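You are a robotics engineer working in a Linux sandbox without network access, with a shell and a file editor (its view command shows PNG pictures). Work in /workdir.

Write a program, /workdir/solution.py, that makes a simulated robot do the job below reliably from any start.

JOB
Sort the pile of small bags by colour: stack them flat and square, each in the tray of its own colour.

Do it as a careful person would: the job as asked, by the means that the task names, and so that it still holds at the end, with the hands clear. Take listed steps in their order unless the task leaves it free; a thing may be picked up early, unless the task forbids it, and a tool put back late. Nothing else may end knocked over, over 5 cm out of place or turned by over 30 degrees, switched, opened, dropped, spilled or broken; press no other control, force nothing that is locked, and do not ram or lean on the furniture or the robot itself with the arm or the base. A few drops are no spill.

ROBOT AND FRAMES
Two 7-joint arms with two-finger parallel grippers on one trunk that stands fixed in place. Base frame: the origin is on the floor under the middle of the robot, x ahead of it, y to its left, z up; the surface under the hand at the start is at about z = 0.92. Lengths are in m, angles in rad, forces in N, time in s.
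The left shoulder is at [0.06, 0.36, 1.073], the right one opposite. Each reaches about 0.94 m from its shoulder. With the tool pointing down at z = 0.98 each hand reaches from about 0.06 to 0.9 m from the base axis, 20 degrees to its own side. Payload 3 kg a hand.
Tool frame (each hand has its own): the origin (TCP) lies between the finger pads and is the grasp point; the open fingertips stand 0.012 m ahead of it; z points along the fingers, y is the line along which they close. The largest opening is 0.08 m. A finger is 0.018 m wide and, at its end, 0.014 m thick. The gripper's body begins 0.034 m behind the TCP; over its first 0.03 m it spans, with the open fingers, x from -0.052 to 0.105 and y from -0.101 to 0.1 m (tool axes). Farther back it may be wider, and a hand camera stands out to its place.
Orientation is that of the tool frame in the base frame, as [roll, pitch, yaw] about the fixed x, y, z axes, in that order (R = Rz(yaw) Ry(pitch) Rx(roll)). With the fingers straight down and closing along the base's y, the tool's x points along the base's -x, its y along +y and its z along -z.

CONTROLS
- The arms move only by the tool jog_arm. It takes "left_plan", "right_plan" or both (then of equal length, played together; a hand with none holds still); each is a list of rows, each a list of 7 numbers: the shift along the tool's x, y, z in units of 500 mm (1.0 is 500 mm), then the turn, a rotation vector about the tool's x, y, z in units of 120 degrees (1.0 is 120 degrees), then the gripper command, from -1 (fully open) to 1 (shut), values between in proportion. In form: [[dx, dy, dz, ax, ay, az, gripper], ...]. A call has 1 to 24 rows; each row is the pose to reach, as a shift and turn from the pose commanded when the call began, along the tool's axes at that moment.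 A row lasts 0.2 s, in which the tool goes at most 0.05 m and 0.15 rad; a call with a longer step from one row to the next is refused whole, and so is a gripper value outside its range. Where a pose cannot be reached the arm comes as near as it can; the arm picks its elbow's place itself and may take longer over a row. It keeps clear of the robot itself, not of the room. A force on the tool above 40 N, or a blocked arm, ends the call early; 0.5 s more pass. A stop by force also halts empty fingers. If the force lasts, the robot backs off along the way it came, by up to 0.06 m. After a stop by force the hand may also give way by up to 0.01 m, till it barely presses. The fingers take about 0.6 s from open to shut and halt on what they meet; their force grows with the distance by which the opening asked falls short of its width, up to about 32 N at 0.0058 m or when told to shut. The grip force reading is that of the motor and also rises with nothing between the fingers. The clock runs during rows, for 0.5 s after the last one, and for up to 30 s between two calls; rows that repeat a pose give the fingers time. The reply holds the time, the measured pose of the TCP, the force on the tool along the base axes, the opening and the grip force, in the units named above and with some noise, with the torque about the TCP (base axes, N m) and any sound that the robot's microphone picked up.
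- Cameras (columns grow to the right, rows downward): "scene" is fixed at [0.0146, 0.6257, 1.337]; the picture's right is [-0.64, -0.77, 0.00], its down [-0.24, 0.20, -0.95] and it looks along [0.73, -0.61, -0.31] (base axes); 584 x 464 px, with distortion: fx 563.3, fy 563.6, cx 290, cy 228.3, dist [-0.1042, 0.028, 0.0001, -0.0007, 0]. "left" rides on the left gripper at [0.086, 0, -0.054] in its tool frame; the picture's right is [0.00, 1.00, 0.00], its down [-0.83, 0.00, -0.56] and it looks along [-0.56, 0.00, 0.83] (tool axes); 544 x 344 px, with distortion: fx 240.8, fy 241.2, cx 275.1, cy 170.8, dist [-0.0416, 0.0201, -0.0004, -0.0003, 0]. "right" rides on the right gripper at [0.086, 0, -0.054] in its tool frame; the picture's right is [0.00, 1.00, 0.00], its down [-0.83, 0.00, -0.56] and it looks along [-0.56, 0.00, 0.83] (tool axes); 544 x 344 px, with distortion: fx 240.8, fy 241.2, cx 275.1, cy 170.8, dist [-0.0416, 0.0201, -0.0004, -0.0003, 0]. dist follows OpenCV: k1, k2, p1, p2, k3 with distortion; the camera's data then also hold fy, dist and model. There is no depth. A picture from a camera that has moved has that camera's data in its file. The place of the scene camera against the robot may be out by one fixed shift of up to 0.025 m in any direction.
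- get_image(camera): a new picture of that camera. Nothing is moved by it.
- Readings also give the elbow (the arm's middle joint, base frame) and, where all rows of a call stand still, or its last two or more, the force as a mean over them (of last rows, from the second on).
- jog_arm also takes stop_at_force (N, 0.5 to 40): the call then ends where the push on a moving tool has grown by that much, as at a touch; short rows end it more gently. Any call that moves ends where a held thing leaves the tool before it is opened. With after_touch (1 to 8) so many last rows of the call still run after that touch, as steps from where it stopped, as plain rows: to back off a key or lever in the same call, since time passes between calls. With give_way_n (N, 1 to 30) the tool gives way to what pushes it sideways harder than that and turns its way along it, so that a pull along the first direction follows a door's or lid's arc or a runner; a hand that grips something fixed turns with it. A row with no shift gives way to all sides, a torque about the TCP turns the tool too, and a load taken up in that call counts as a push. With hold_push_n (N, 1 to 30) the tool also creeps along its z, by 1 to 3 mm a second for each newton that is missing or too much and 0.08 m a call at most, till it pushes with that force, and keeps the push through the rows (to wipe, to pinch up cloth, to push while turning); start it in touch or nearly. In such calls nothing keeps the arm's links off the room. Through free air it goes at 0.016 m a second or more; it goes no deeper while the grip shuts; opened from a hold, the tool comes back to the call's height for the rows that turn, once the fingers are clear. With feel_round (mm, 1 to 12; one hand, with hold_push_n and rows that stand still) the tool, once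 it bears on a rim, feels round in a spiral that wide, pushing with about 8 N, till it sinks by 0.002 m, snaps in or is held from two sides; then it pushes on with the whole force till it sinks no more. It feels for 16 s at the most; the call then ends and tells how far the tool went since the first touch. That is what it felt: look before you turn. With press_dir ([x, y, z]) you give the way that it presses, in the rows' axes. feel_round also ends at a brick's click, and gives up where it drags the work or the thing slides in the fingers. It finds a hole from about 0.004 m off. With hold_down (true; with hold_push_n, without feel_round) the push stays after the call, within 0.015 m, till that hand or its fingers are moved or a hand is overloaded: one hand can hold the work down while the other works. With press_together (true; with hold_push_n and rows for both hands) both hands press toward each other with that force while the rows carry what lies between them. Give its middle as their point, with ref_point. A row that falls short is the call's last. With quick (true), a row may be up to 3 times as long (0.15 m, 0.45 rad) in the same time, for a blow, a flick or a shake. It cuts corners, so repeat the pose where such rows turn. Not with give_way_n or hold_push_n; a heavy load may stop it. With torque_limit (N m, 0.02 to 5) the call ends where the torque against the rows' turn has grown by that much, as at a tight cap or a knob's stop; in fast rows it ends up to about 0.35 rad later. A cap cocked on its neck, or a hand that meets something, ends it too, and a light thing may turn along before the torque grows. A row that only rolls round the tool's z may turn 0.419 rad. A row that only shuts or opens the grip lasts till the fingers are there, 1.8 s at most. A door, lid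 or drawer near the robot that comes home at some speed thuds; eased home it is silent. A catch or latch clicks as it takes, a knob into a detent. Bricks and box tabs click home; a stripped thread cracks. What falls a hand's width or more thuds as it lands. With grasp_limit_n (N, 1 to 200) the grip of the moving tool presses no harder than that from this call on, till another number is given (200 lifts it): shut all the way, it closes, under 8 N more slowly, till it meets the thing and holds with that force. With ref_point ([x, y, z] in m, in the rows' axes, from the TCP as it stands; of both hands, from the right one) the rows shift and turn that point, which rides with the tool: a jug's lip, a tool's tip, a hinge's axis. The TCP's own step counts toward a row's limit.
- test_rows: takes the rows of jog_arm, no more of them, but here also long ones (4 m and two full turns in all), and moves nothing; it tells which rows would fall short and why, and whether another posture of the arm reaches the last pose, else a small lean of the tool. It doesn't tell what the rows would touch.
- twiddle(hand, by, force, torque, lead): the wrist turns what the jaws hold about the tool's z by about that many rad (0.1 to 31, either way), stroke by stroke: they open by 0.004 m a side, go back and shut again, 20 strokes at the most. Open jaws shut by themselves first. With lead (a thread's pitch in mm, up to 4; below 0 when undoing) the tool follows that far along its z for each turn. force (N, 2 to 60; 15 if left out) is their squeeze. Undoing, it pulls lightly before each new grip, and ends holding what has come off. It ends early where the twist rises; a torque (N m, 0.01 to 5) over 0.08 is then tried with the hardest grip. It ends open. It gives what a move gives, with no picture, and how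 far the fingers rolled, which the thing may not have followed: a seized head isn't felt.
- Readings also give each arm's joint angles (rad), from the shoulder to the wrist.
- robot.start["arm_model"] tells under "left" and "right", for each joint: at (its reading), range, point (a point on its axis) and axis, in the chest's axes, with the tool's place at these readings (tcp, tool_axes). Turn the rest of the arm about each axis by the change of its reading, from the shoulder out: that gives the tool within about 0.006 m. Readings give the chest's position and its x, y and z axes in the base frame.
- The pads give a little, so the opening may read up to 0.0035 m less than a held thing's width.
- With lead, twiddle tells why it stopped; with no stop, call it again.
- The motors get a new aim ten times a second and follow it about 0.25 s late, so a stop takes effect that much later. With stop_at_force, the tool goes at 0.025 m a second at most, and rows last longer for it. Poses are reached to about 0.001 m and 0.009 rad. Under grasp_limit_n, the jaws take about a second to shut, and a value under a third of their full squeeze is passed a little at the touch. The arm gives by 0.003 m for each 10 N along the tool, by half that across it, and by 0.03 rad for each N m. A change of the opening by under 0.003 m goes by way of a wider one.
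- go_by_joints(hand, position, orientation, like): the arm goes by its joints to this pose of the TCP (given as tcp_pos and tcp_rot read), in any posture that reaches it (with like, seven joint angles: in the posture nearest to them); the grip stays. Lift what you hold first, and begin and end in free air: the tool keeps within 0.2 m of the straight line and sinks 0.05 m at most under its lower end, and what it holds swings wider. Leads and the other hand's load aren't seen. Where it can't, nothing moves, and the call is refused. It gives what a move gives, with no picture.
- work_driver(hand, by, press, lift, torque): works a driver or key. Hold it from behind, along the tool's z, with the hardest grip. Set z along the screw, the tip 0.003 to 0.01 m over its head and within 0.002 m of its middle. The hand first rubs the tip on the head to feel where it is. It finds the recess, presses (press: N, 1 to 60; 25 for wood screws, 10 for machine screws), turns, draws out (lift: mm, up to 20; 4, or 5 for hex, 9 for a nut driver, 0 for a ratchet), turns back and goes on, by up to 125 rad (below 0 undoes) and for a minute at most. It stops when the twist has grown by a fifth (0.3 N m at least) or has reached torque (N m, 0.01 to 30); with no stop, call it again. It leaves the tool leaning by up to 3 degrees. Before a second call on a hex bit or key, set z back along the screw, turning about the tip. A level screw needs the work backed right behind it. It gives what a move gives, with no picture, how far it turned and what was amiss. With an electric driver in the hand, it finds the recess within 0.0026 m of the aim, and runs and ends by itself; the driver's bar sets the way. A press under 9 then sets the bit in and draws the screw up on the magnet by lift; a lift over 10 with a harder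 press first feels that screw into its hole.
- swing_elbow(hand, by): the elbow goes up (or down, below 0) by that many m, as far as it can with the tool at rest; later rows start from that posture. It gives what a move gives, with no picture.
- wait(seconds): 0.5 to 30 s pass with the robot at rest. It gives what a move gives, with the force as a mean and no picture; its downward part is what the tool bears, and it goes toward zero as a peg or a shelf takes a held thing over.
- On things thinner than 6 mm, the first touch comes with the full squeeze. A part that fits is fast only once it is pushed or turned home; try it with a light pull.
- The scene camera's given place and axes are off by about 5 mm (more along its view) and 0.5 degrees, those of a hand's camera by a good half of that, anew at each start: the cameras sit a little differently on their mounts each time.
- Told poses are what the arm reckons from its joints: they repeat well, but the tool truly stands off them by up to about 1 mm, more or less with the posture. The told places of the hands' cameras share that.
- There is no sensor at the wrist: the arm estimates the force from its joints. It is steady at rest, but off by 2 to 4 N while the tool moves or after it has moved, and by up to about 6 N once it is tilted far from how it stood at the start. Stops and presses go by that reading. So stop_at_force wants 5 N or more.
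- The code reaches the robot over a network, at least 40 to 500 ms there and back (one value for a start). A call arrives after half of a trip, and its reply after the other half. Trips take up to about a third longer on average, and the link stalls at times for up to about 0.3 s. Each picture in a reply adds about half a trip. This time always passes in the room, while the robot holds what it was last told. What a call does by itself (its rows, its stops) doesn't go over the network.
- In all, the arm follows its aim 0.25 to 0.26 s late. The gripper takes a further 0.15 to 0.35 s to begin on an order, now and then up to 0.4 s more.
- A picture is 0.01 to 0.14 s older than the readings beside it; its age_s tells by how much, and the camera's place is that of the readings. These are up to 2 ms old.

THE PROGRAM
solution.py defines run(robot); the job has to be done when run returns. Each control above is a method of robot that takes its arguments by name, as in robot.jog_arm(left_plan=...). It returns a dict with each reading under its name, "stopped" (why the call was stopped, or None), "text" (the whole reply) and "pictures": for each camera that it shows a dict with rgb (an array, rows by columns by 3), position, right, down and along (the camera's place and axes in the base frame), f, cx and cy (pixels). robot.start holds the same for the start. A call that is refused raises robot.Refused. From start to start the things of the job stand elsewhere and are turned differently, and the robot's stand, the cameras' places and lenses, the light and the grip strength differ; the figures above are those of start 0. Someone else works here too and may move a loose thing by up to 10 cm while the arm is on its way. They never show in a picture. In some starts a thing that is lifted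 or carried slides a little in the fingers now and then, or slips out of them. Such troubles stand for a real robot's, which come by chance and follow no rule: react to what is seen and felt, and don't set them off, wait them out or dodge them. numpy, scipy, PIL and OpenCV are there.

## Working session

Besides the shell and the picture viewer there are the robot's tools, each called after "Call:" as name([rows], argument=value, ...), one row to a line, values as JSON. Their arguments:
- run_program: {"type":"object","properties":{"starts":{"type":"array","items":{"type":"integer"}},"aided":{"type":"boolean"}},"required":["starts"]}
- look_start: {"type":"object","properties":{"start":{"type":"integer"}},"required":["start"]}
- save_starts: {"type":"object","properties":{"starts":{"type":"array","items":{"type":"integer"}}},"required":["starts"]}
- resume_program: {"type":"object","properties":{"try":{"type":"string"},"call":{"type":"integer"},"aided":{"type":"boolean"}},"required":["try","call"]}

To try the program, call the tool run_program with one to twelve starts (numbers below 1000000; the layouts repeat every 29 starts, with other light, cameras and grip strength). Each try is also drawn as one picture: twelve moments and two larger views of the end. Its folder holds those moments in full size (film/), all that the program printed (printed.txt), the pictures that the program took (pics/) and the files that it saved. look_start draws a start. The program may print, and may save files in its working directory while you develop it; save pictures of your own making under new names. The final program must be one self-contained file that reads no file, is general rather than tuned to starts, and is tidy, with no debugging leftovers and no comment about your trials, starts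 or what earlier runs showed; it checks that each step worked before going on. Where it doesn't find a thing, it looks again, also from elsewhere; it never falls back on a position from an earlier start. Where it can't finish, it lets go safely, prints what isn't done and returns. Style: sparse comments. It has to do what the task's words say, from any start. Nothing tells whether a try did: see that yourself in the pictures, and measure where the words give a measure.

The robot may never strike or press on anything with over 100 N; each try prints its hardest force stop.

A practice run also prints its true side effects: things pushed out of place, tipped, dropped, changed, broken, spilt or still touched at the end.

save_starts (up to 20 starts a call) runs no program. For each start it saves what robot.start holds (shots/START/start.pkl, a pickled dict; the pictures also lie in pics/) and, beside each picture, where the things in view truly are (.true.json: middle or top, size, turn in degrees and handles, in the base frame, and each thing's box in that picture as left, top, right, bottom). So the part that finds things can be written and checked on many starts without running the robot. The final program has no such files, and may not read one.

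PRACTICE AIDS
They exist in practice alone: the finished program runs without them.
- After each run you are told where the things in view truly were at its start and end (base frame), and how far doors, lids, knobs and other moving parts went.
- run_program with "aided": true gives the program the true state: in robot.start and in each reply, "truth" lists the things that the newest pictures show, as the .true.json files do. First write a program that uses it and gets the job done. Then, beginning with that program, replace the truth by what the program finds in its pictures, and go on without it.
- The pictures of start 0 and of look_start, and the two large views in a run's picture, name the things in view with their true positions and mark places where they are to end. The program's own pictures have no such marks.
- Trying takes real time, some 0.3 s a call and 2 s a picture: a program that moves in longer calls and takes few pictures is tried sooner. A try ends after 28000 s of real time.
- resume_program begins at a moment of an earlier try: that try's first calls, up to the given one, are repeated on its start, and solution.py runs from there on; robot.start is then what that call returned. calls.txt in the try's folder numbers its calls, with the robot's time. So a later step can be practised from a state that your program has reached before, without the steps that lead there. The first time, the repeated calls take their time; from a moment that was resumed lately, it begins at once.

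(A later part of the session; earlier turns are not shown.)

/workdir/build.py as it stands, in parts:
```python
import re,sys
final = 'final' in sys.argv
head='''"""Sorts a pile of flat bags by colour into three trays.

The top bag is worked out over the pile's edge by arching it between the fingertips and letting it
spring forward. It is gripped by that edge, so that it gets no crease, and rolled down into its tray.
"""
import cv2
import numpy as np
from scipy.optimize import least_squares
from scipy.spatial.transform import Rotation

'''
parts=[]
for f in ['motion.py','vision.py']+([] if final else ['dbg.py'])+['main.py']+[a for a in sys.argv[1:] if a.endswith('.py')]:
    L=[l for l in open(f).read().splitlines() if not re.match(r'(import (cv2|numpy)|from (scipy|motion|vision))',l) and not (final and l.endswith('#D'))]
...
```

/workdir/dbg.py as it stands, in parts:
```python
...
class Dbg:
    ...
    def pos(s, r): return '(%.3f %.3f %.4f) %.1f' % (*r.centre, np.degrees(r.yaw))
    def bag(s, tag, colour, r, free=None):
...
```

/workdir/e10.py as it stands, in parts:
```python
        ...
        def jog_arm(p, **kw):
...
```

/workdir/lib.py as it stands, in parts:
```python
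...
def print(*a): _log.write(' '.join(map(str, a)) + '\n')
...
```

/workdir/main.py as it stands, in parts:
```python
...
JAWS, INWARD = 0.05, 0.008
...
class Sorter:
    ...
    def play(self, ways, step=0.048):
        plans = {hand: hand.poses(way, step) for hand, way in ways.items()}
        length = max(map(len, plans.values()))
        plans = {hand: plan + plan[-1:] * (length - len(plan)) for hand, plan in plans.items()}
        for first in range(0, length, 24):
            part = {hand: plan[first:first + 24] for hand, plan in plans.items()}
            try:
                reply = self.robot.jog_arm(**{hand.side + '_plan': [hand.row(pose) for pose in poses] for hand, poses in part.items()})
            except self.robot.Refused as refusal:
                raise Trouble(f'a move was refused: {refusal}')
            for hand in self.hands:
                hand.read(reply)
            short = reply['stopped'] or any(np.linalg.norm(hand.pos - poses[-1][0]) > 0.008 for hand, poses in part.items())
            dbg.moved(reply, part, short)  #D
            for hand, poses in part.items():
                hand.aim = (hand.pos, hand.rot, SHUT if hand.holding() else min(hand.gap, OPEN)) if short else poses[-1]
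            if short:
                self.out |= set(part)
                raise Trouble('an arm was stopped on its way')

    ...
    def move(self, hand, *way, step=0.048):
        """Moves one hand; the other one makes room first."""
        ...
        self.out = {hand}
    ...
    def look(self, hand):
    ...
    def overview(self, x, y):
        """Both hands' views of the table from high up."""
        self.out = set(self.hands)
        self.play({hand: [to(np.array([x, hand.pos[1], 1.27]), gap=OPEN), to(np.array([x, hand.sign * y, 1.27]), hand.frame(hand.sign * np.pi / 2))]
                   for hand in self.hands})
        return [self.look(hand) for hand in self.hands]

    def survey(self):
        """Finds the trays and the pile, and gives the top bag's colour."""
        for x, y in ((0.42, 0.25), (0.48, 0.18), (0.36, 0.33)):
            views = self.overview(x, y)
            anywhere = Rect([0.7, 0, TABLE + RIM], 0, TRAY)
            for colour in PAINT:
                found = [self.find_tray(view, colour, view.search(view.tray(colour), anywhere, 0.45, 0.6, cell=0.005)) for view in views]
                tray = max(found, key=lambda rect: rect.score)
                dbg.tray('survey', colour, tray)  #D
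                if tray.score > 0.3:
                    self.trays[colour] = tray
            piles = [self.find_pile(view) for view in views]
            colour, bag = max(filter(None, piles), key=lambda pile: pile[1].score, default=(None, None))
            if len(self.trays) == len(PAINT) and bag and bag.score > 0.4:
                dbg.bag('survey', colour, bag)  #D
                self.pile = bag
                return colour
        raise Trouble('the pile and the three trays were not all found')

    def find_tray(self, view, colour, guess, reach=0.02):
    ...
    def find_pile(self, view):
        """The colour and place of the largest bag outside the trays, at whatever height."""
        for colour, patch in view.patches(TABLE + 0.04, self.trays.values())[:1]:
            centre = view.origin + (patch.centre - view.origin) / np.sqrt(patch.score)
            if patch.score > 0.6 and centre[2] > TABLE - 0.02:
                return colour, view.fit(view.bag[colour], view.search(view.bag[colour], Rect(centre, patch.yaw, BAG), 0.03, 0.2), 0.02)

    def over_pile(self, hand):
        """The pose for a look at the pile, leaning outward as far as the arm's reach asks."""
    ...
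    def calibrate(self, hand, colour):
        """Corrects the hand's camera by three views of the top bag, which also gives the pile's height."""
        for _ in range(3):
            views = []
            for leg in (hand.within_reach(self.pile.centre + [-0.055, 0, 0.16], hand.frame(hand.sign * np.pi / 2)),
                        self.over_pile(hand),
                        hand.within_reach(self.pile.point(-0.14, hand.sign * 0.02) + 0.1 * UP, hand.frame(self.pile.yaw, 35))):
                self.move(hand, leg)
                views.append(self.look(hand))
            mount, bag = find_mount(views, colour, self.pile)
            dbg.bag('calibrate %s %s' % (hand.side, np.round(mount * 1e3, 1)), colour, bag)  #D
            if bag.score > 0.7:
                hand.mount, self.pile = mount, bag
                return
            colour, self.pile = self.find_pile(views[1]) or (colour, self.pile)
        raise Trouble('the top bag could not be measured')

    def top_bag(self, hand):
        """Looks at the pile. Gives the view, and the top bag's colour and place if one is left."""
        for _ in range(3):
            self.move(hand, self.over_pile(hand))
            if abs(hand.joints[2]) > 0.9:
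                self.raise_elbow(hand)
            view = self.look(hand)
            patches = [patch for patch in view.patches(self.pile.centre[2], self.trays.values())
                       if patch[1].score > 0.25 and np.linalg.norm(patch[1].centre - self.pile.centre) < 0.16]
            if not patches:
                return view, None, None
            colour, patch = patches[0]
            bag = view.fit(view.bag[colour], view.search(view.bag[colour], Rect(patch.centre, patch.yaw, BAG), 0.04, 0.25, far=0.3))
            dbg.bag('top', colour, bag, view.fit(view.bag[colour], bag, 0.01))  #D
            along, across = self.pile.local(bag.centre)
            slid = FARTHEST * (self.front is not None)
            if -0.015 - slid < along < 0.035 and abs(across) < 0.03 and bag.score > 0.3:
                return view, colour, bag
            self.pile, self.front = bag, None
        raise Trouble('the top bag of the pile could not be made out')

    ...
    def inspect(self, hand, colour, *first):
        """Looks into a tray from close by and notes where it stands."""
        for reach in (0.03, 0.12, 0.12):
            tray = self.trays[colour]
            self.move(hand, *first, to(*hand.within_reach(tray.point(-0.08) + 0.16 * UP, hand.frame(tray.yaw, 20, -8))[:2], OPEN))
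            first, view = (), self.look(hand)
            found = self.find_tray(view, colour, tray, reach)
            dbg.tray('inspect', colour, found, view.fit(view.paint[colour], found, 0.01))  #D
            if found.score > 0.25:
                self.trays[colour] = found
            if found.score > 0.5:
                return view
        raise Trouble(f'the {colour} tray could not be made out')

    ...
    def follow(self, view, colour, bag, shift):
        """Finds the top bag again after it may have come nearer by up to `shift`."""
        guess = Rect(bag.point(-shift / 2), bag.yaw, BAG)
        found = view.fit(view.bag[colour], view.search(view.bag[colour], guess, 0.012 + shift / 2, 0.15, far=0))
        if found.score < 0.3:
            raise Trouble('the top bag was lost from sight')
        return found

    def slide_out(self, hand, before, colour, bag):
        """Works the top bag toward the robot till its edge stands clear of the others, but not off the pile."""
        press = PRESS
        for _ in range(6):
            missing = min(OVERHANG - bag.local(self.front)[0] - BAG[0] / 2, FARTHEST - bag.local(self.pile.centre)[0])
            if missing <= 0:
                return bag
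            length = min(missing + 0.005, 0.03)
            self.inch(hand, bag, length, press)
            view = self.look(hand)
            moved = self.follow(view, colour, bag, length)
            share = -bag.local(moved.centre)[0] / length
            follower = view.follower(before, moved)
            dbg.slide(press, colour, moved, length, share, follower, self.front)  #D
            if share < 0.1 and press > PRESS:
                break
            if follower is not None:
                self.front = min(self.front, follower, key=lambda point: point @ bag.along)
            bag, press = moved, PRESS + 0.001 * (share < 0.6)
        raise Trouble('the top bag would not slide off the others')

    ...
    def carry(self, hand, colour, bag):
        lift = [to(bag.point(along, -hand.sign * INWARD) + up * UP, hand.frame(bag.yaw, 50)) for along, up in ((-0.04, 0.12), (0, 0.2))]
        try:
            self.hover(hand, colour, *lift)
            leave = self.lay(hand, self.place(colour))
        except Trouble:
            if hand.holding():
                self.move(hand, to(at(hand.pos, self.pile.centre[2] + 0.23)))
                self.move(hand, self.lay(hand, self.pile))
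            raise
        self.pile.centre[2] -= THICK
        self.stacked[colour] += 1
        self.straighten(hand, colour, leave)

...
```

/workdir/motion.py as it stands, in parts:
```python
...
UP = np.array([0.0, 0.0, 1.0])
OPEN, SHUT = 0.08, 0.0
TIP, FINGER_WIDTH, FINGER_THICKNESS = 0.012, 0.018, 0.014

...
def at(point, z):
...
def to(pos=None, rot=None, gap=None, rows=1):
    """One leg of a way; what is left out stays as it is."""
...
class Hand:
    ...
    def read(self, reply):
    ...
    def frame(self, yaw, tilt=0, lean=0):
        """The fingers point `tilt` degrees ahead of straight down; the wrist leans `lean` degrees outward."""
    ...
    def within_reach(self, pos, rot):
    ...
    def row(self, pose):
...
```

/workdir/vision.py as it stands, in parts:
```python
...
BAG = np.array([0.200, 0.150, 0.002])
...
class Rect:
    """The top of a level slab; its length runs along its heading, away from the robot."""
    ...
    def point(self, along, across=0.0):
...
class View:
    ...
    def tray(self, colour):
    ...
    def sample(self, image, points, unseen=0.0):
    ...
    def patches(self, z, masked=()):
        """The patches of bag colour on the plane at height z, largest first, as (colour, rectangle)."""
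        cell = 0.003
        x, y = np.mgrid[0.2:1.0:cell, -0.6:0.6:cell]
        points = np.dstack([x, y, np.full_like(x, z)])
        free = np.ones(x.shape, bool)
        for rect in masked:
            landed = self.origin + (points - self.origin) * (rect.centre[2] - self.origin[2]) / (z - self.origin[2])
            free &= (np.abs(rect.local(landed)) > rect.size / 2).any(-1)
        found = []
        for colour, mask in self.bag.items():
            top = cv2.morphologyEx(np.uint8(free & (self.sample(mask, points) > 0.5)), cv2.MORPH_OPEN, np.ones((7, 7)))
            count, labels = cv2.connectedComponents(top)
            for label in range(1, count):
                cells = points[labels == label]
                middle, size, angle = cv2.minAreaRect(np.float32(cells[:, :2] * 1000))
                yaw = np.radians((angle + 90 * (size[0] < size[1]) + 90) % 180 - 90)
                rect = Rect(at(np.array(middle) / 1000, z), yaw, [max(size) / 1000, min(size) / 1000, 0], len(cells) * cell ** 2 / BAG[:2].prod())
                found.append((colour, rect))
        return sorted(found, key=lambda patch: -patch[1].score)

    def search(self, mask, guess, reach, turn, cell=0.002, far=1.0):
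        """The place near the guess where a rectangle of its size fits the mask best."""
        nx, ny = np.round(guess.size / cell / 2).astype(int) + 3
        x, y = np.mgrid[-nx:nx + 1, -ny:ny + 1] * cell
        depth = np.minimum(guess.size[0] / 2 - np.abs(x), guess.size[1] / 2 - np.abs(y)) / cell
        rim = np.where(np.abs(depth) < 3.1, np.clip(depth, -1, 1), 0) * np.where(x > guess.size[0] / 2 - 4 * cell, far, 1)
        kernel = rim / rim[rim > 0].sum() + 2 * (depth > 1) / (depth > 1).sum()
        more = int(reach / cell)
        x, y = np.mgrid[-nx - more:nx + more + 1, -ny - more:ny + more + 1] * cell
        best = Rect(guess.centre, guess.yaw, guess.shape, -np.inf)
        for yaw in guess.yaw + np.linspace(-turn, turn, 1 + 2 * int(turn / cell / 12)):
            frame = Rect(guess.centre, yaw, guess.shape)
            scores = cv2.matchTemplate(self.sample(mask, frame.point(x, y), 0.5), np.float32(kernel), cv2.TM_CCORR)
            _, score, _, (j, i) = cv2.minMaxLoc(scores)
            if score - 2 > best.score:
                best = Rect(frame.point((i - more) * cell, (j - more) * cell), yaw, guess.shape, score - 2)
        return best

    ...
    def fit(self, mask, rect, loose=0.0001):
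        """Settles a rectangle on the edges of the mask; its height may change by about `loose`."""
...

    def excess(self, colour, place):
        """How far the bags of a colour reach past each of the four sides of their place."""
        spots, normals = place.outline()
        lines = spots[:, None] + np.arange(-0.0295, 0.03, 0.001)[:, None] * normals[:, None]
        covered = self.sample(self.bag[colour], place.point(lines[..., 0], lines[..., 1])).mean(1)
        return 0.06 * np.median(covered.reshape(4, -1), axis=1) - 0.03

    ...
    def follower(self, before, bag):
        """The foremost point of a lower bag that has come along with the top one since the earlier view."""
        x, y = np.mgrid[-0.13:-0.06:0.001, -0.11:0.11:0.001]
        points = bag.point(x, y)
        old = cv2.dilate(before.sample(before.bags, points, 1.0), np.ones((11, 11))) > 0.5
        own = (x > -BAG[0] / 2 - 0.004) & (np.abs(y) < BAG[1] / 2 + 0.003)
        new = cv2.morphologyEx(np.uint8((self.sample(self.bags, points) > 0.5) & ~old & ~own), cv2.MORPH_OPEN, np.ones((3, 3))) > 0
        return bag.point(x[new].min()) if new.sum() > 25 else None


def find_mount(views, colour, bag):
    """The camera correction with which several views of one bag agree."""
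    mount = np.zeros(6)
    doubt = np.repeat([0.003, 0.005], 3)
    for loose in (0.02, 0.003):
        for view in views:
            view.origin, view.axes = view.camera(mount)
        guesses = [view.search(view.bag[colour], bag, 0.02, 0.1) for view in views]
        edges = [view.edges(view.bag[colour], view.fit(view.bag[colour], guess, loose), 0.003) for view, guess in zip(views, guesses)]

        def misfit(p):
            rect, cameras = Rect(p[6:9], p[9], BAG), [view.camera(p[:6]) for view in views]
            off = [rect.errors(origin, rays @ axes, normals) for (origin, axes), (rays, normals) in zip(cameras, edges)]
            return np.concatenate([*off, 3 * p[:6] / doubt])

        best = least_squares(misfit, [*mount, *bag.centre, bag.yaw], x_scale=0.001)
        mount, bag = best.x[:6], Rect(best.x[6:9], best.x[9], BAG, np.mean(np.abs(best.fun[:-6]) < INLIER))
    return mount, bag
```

```bash
cd /workdir && cp vision.py vision_v26.py && cp motion.py motion_v26.py && python3 - <<'EOF'
def sub(f, pairs):
    s = open(f).read()
    for a, b in pairs:
        assert s.count(a) == 1, (f, a, s.count(a))
        s = s.replace(a, b)
    open(f, 'w').write(s)

sub('motion.py', [("TIP, FINGER_WIDTH, FINGER_THICKNESS = 0.012, 0.018, 0.014", "TIP, FINGER_THICKNESS = 0.012, 0.014")])
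sub('vision.py', [
("""                rect = Rect(at(np.array(middle) / 1000, z), yaw, [max(size) / 1000, min(size) / 1000, 0], len(cells) * cell ** 2 / BAG[:2].prod())
                found.append((colour, rect))
""", """                shape, share = [max(size) / 1000, min(size) / 1000, 0], len(cells) * cell ** 2 / BAG[:2].prod()
                found.append((colour, Rect(at(np.array(middle) / 1000, z), yaw, shape, share)))
"""),
("""        new = cv2.morphologyEx(np.uint8((self.sample(self.bags, points) > 0.5) & ~old & ~own), cv2.MORPH_OPEN, np.ones((3, 3))) > 0
""", """        new = (self.sample(self.bags, points) > 0.5) & ~old & ~own
        new = cv2.morphologyEx(np.uint8(new), cv2.MORPH_OPEN, np.ones((3, 3))) > 0
"""),
("""        guesses = [view.search(view.bag[colour], bag, 0.02, 0.1) for view in views]
        edges = [view.edges(view.bag[colour], view.fit(view.bag[colour], guess, loose), 0.003) for view, guess in zip(views, guesses)]
""", """        edges = [view.edges(view.bag[colour], view.find_bag(colour, bag, 0.02, 0.1, loose), 0.003) for view in views]
"""),
("""    def excess(self, colour, place):
""", """    def find_bag(self, colour, guess, reach, turn, loose=0.0001, far=1.0):
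        return self.fit(self.bag[colour], self.search(self.bag[colour], guess, reach, turn, far=far), loose)

    def excess(self, colour, place):
"""),
('''        """The place near the guess where a rectangle of its size fits the mask best."""''',
 '''        """The place near the guess where a rectangle of its size fits the mask best; `far` weighs its far side."""'''),
])
sub('main.py', [
("""            try:
                reply = self.robot.jog_arm(**{hand.side + '_plan': [hand.row(pose) for pose in poses] for hand, poses in part.items()})
""", """            rows = {hand.side + '_plan': [hand.row(pose) for pose in poses] for hand, poses in part.items()}
            try:
                reply = self.robot.jog_arm(**rows)
"""),
("""        self.play({hand: [to(np.array([x, hand.pos[1], 1.27]), gap=OPEN), to(np.array([x, hand.sign * y, 1.27]), hand.frame(hand.sign * np.pi / 2))]
                   for hand in self.hands})
""", """        self.play({hand: [to(np.array([x, hand.pos[1], 1.27]), gap=OPEN),
                          to(np.array([x, hand.sign * y, 1.27]), hand.frame(hand.sign * np.pi / 2))] for hand in self.hands})
"""),
("""                found = [self.find_tray(view, colour, view.search(view.tray(colour), anywhere, 0.45, 0.6, cell=0.005)) for view in views]
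""", """                found = [self.find_tray(view, colour, view.search(view.tray(colour), anywhere, 0.45, 0.6, cell=0.005))
                         for view in views]
"""),
("""                return colour, view.fit(view.bag[colour], view.search(view.bag[colour], Rect(centre, patch.yaw, BAG), 0.03, 0.2), 0.02)
""", """                return colour, view.find_bag(colour, Rect(centre, patch.yaw, BAG), 0.03, 0.2, loose=0.02)
"""),
("""            views = []
            for leg in (hand.within_reach(self.pile.centre + [-0.055, 0, 0.16], hand.frame(hand.sign * np.pi / 2)),
                        self.over_pile(hand),
                        hand.within_reach(self.pile.point(-0.14, hand.sign * 0.02) + 0.1 * UP, hand.frame(self.pile.yaw, 35))):
""", """            above = hand.within_reach(self.pile.centre + [-0.055, 0, 0.16], hand.frame(hand.sign * np.pi / 2))
            aslant = hand.within_reach(self.pile.point(-0.14, hand.sign * 0.02) + 0.1 * UP, hand.frame(self.pile.yaw, 35))
            views = []
            for leg in (above, self.over_pile(hand), aslant):
"""),
("""            bag = view.fit(view.bag[colour], view.search(view.bag[colour], Rect(patch.centre, patch.yaw, BAG), 0.04, 0.25, far=0.3))
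""", """            bag = view.find_bag(colour, Rect(patch.centre, patch.yaw, BAG), 0.04, 0.25, far=0.3)
"""),
("""            self.move(hand, *first, to(*hand.within_reach(tray.point(-0.08) + 0.16 * UP, hand.frame(tray.yaw, 20, -8))[:2], OPEN))
""", """            pos, rot, _, _ = hand.within_reach(tray.point(-0.08) + 0.16 * UP, hand.frame(tray.yaw, 20, -8))
            self.move(hand, *first, to(pos, rot, OPEN))
"""),
("""        guess = Rect(bag.point(-shift / 2), bag.yaw, BAG)
        found = view.fit(view.bag[colour], view.search(view.bag[colour], guess, 0.012 + shift / 2, 0.15, far=0))
""", """        found = view.find_bag(colour, Rect(bag.point(-shift / 2), bag.yaw, BAG), 0.012 + shift / 2, 0.15, far=0)
"""),
("""        lift = [to(bag.point(along, -hand.sign * INWARD) + up * UP, hand.frame(bag.yaw, 50)) for along, up in ((-0.04, 0.12), (0, 0.2))]
""", """        lift = [to(bag.point(along, -hand.sign * INWARD) + up * UP, hand.frame(bag.yaw, 50))
                for along, up in ((-0.04, 0.12), (0, 0.2))]
"""),
("""            view = self.look(hand)
            moved = self.follow(view, colour, bag, length)
""", """            view = self.look(hand)
            moved = self.follow(view, colour, bag, length)
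"""),
("""                break
            if follower is not None:
""", """                break
            if follower is not None:
"""),
])
EOF
python3 build.py final && python3 -c "import solution; print('ok')" && awk '{ if (length($0)>125) print FNR": "length($0)": "$0 }' solution.py; grep -n "dbg\|open(" solution.py
python3 - <<'EOF'
import ast,re
s=open('/workdir/solution.py').read()
t=ast.parse(s)
names=set()
for n in ast.walk(t):
    if isinstance(n,(ast.FunctionDef,ast.ClassDef)): names.add(n.name)
    if isinstance(n,ast.Name) and isinstance(n.ctx,ast.Store): names.add(n.id)
    if isinstance(n,ast.Attribute) and isinstance(n.ctx,ast.Store): names.add(n.attr)
for k in sorted(names):
    if len(re.findall(r'\b'+re.escape(k)+r'\b',s))<2: print('once:',k)
EOF
cp solution.py sol_v27_final.py; cp main.py main_v27.py; cp vision.py vision_v27.py
```

```text
ok
once: run
```

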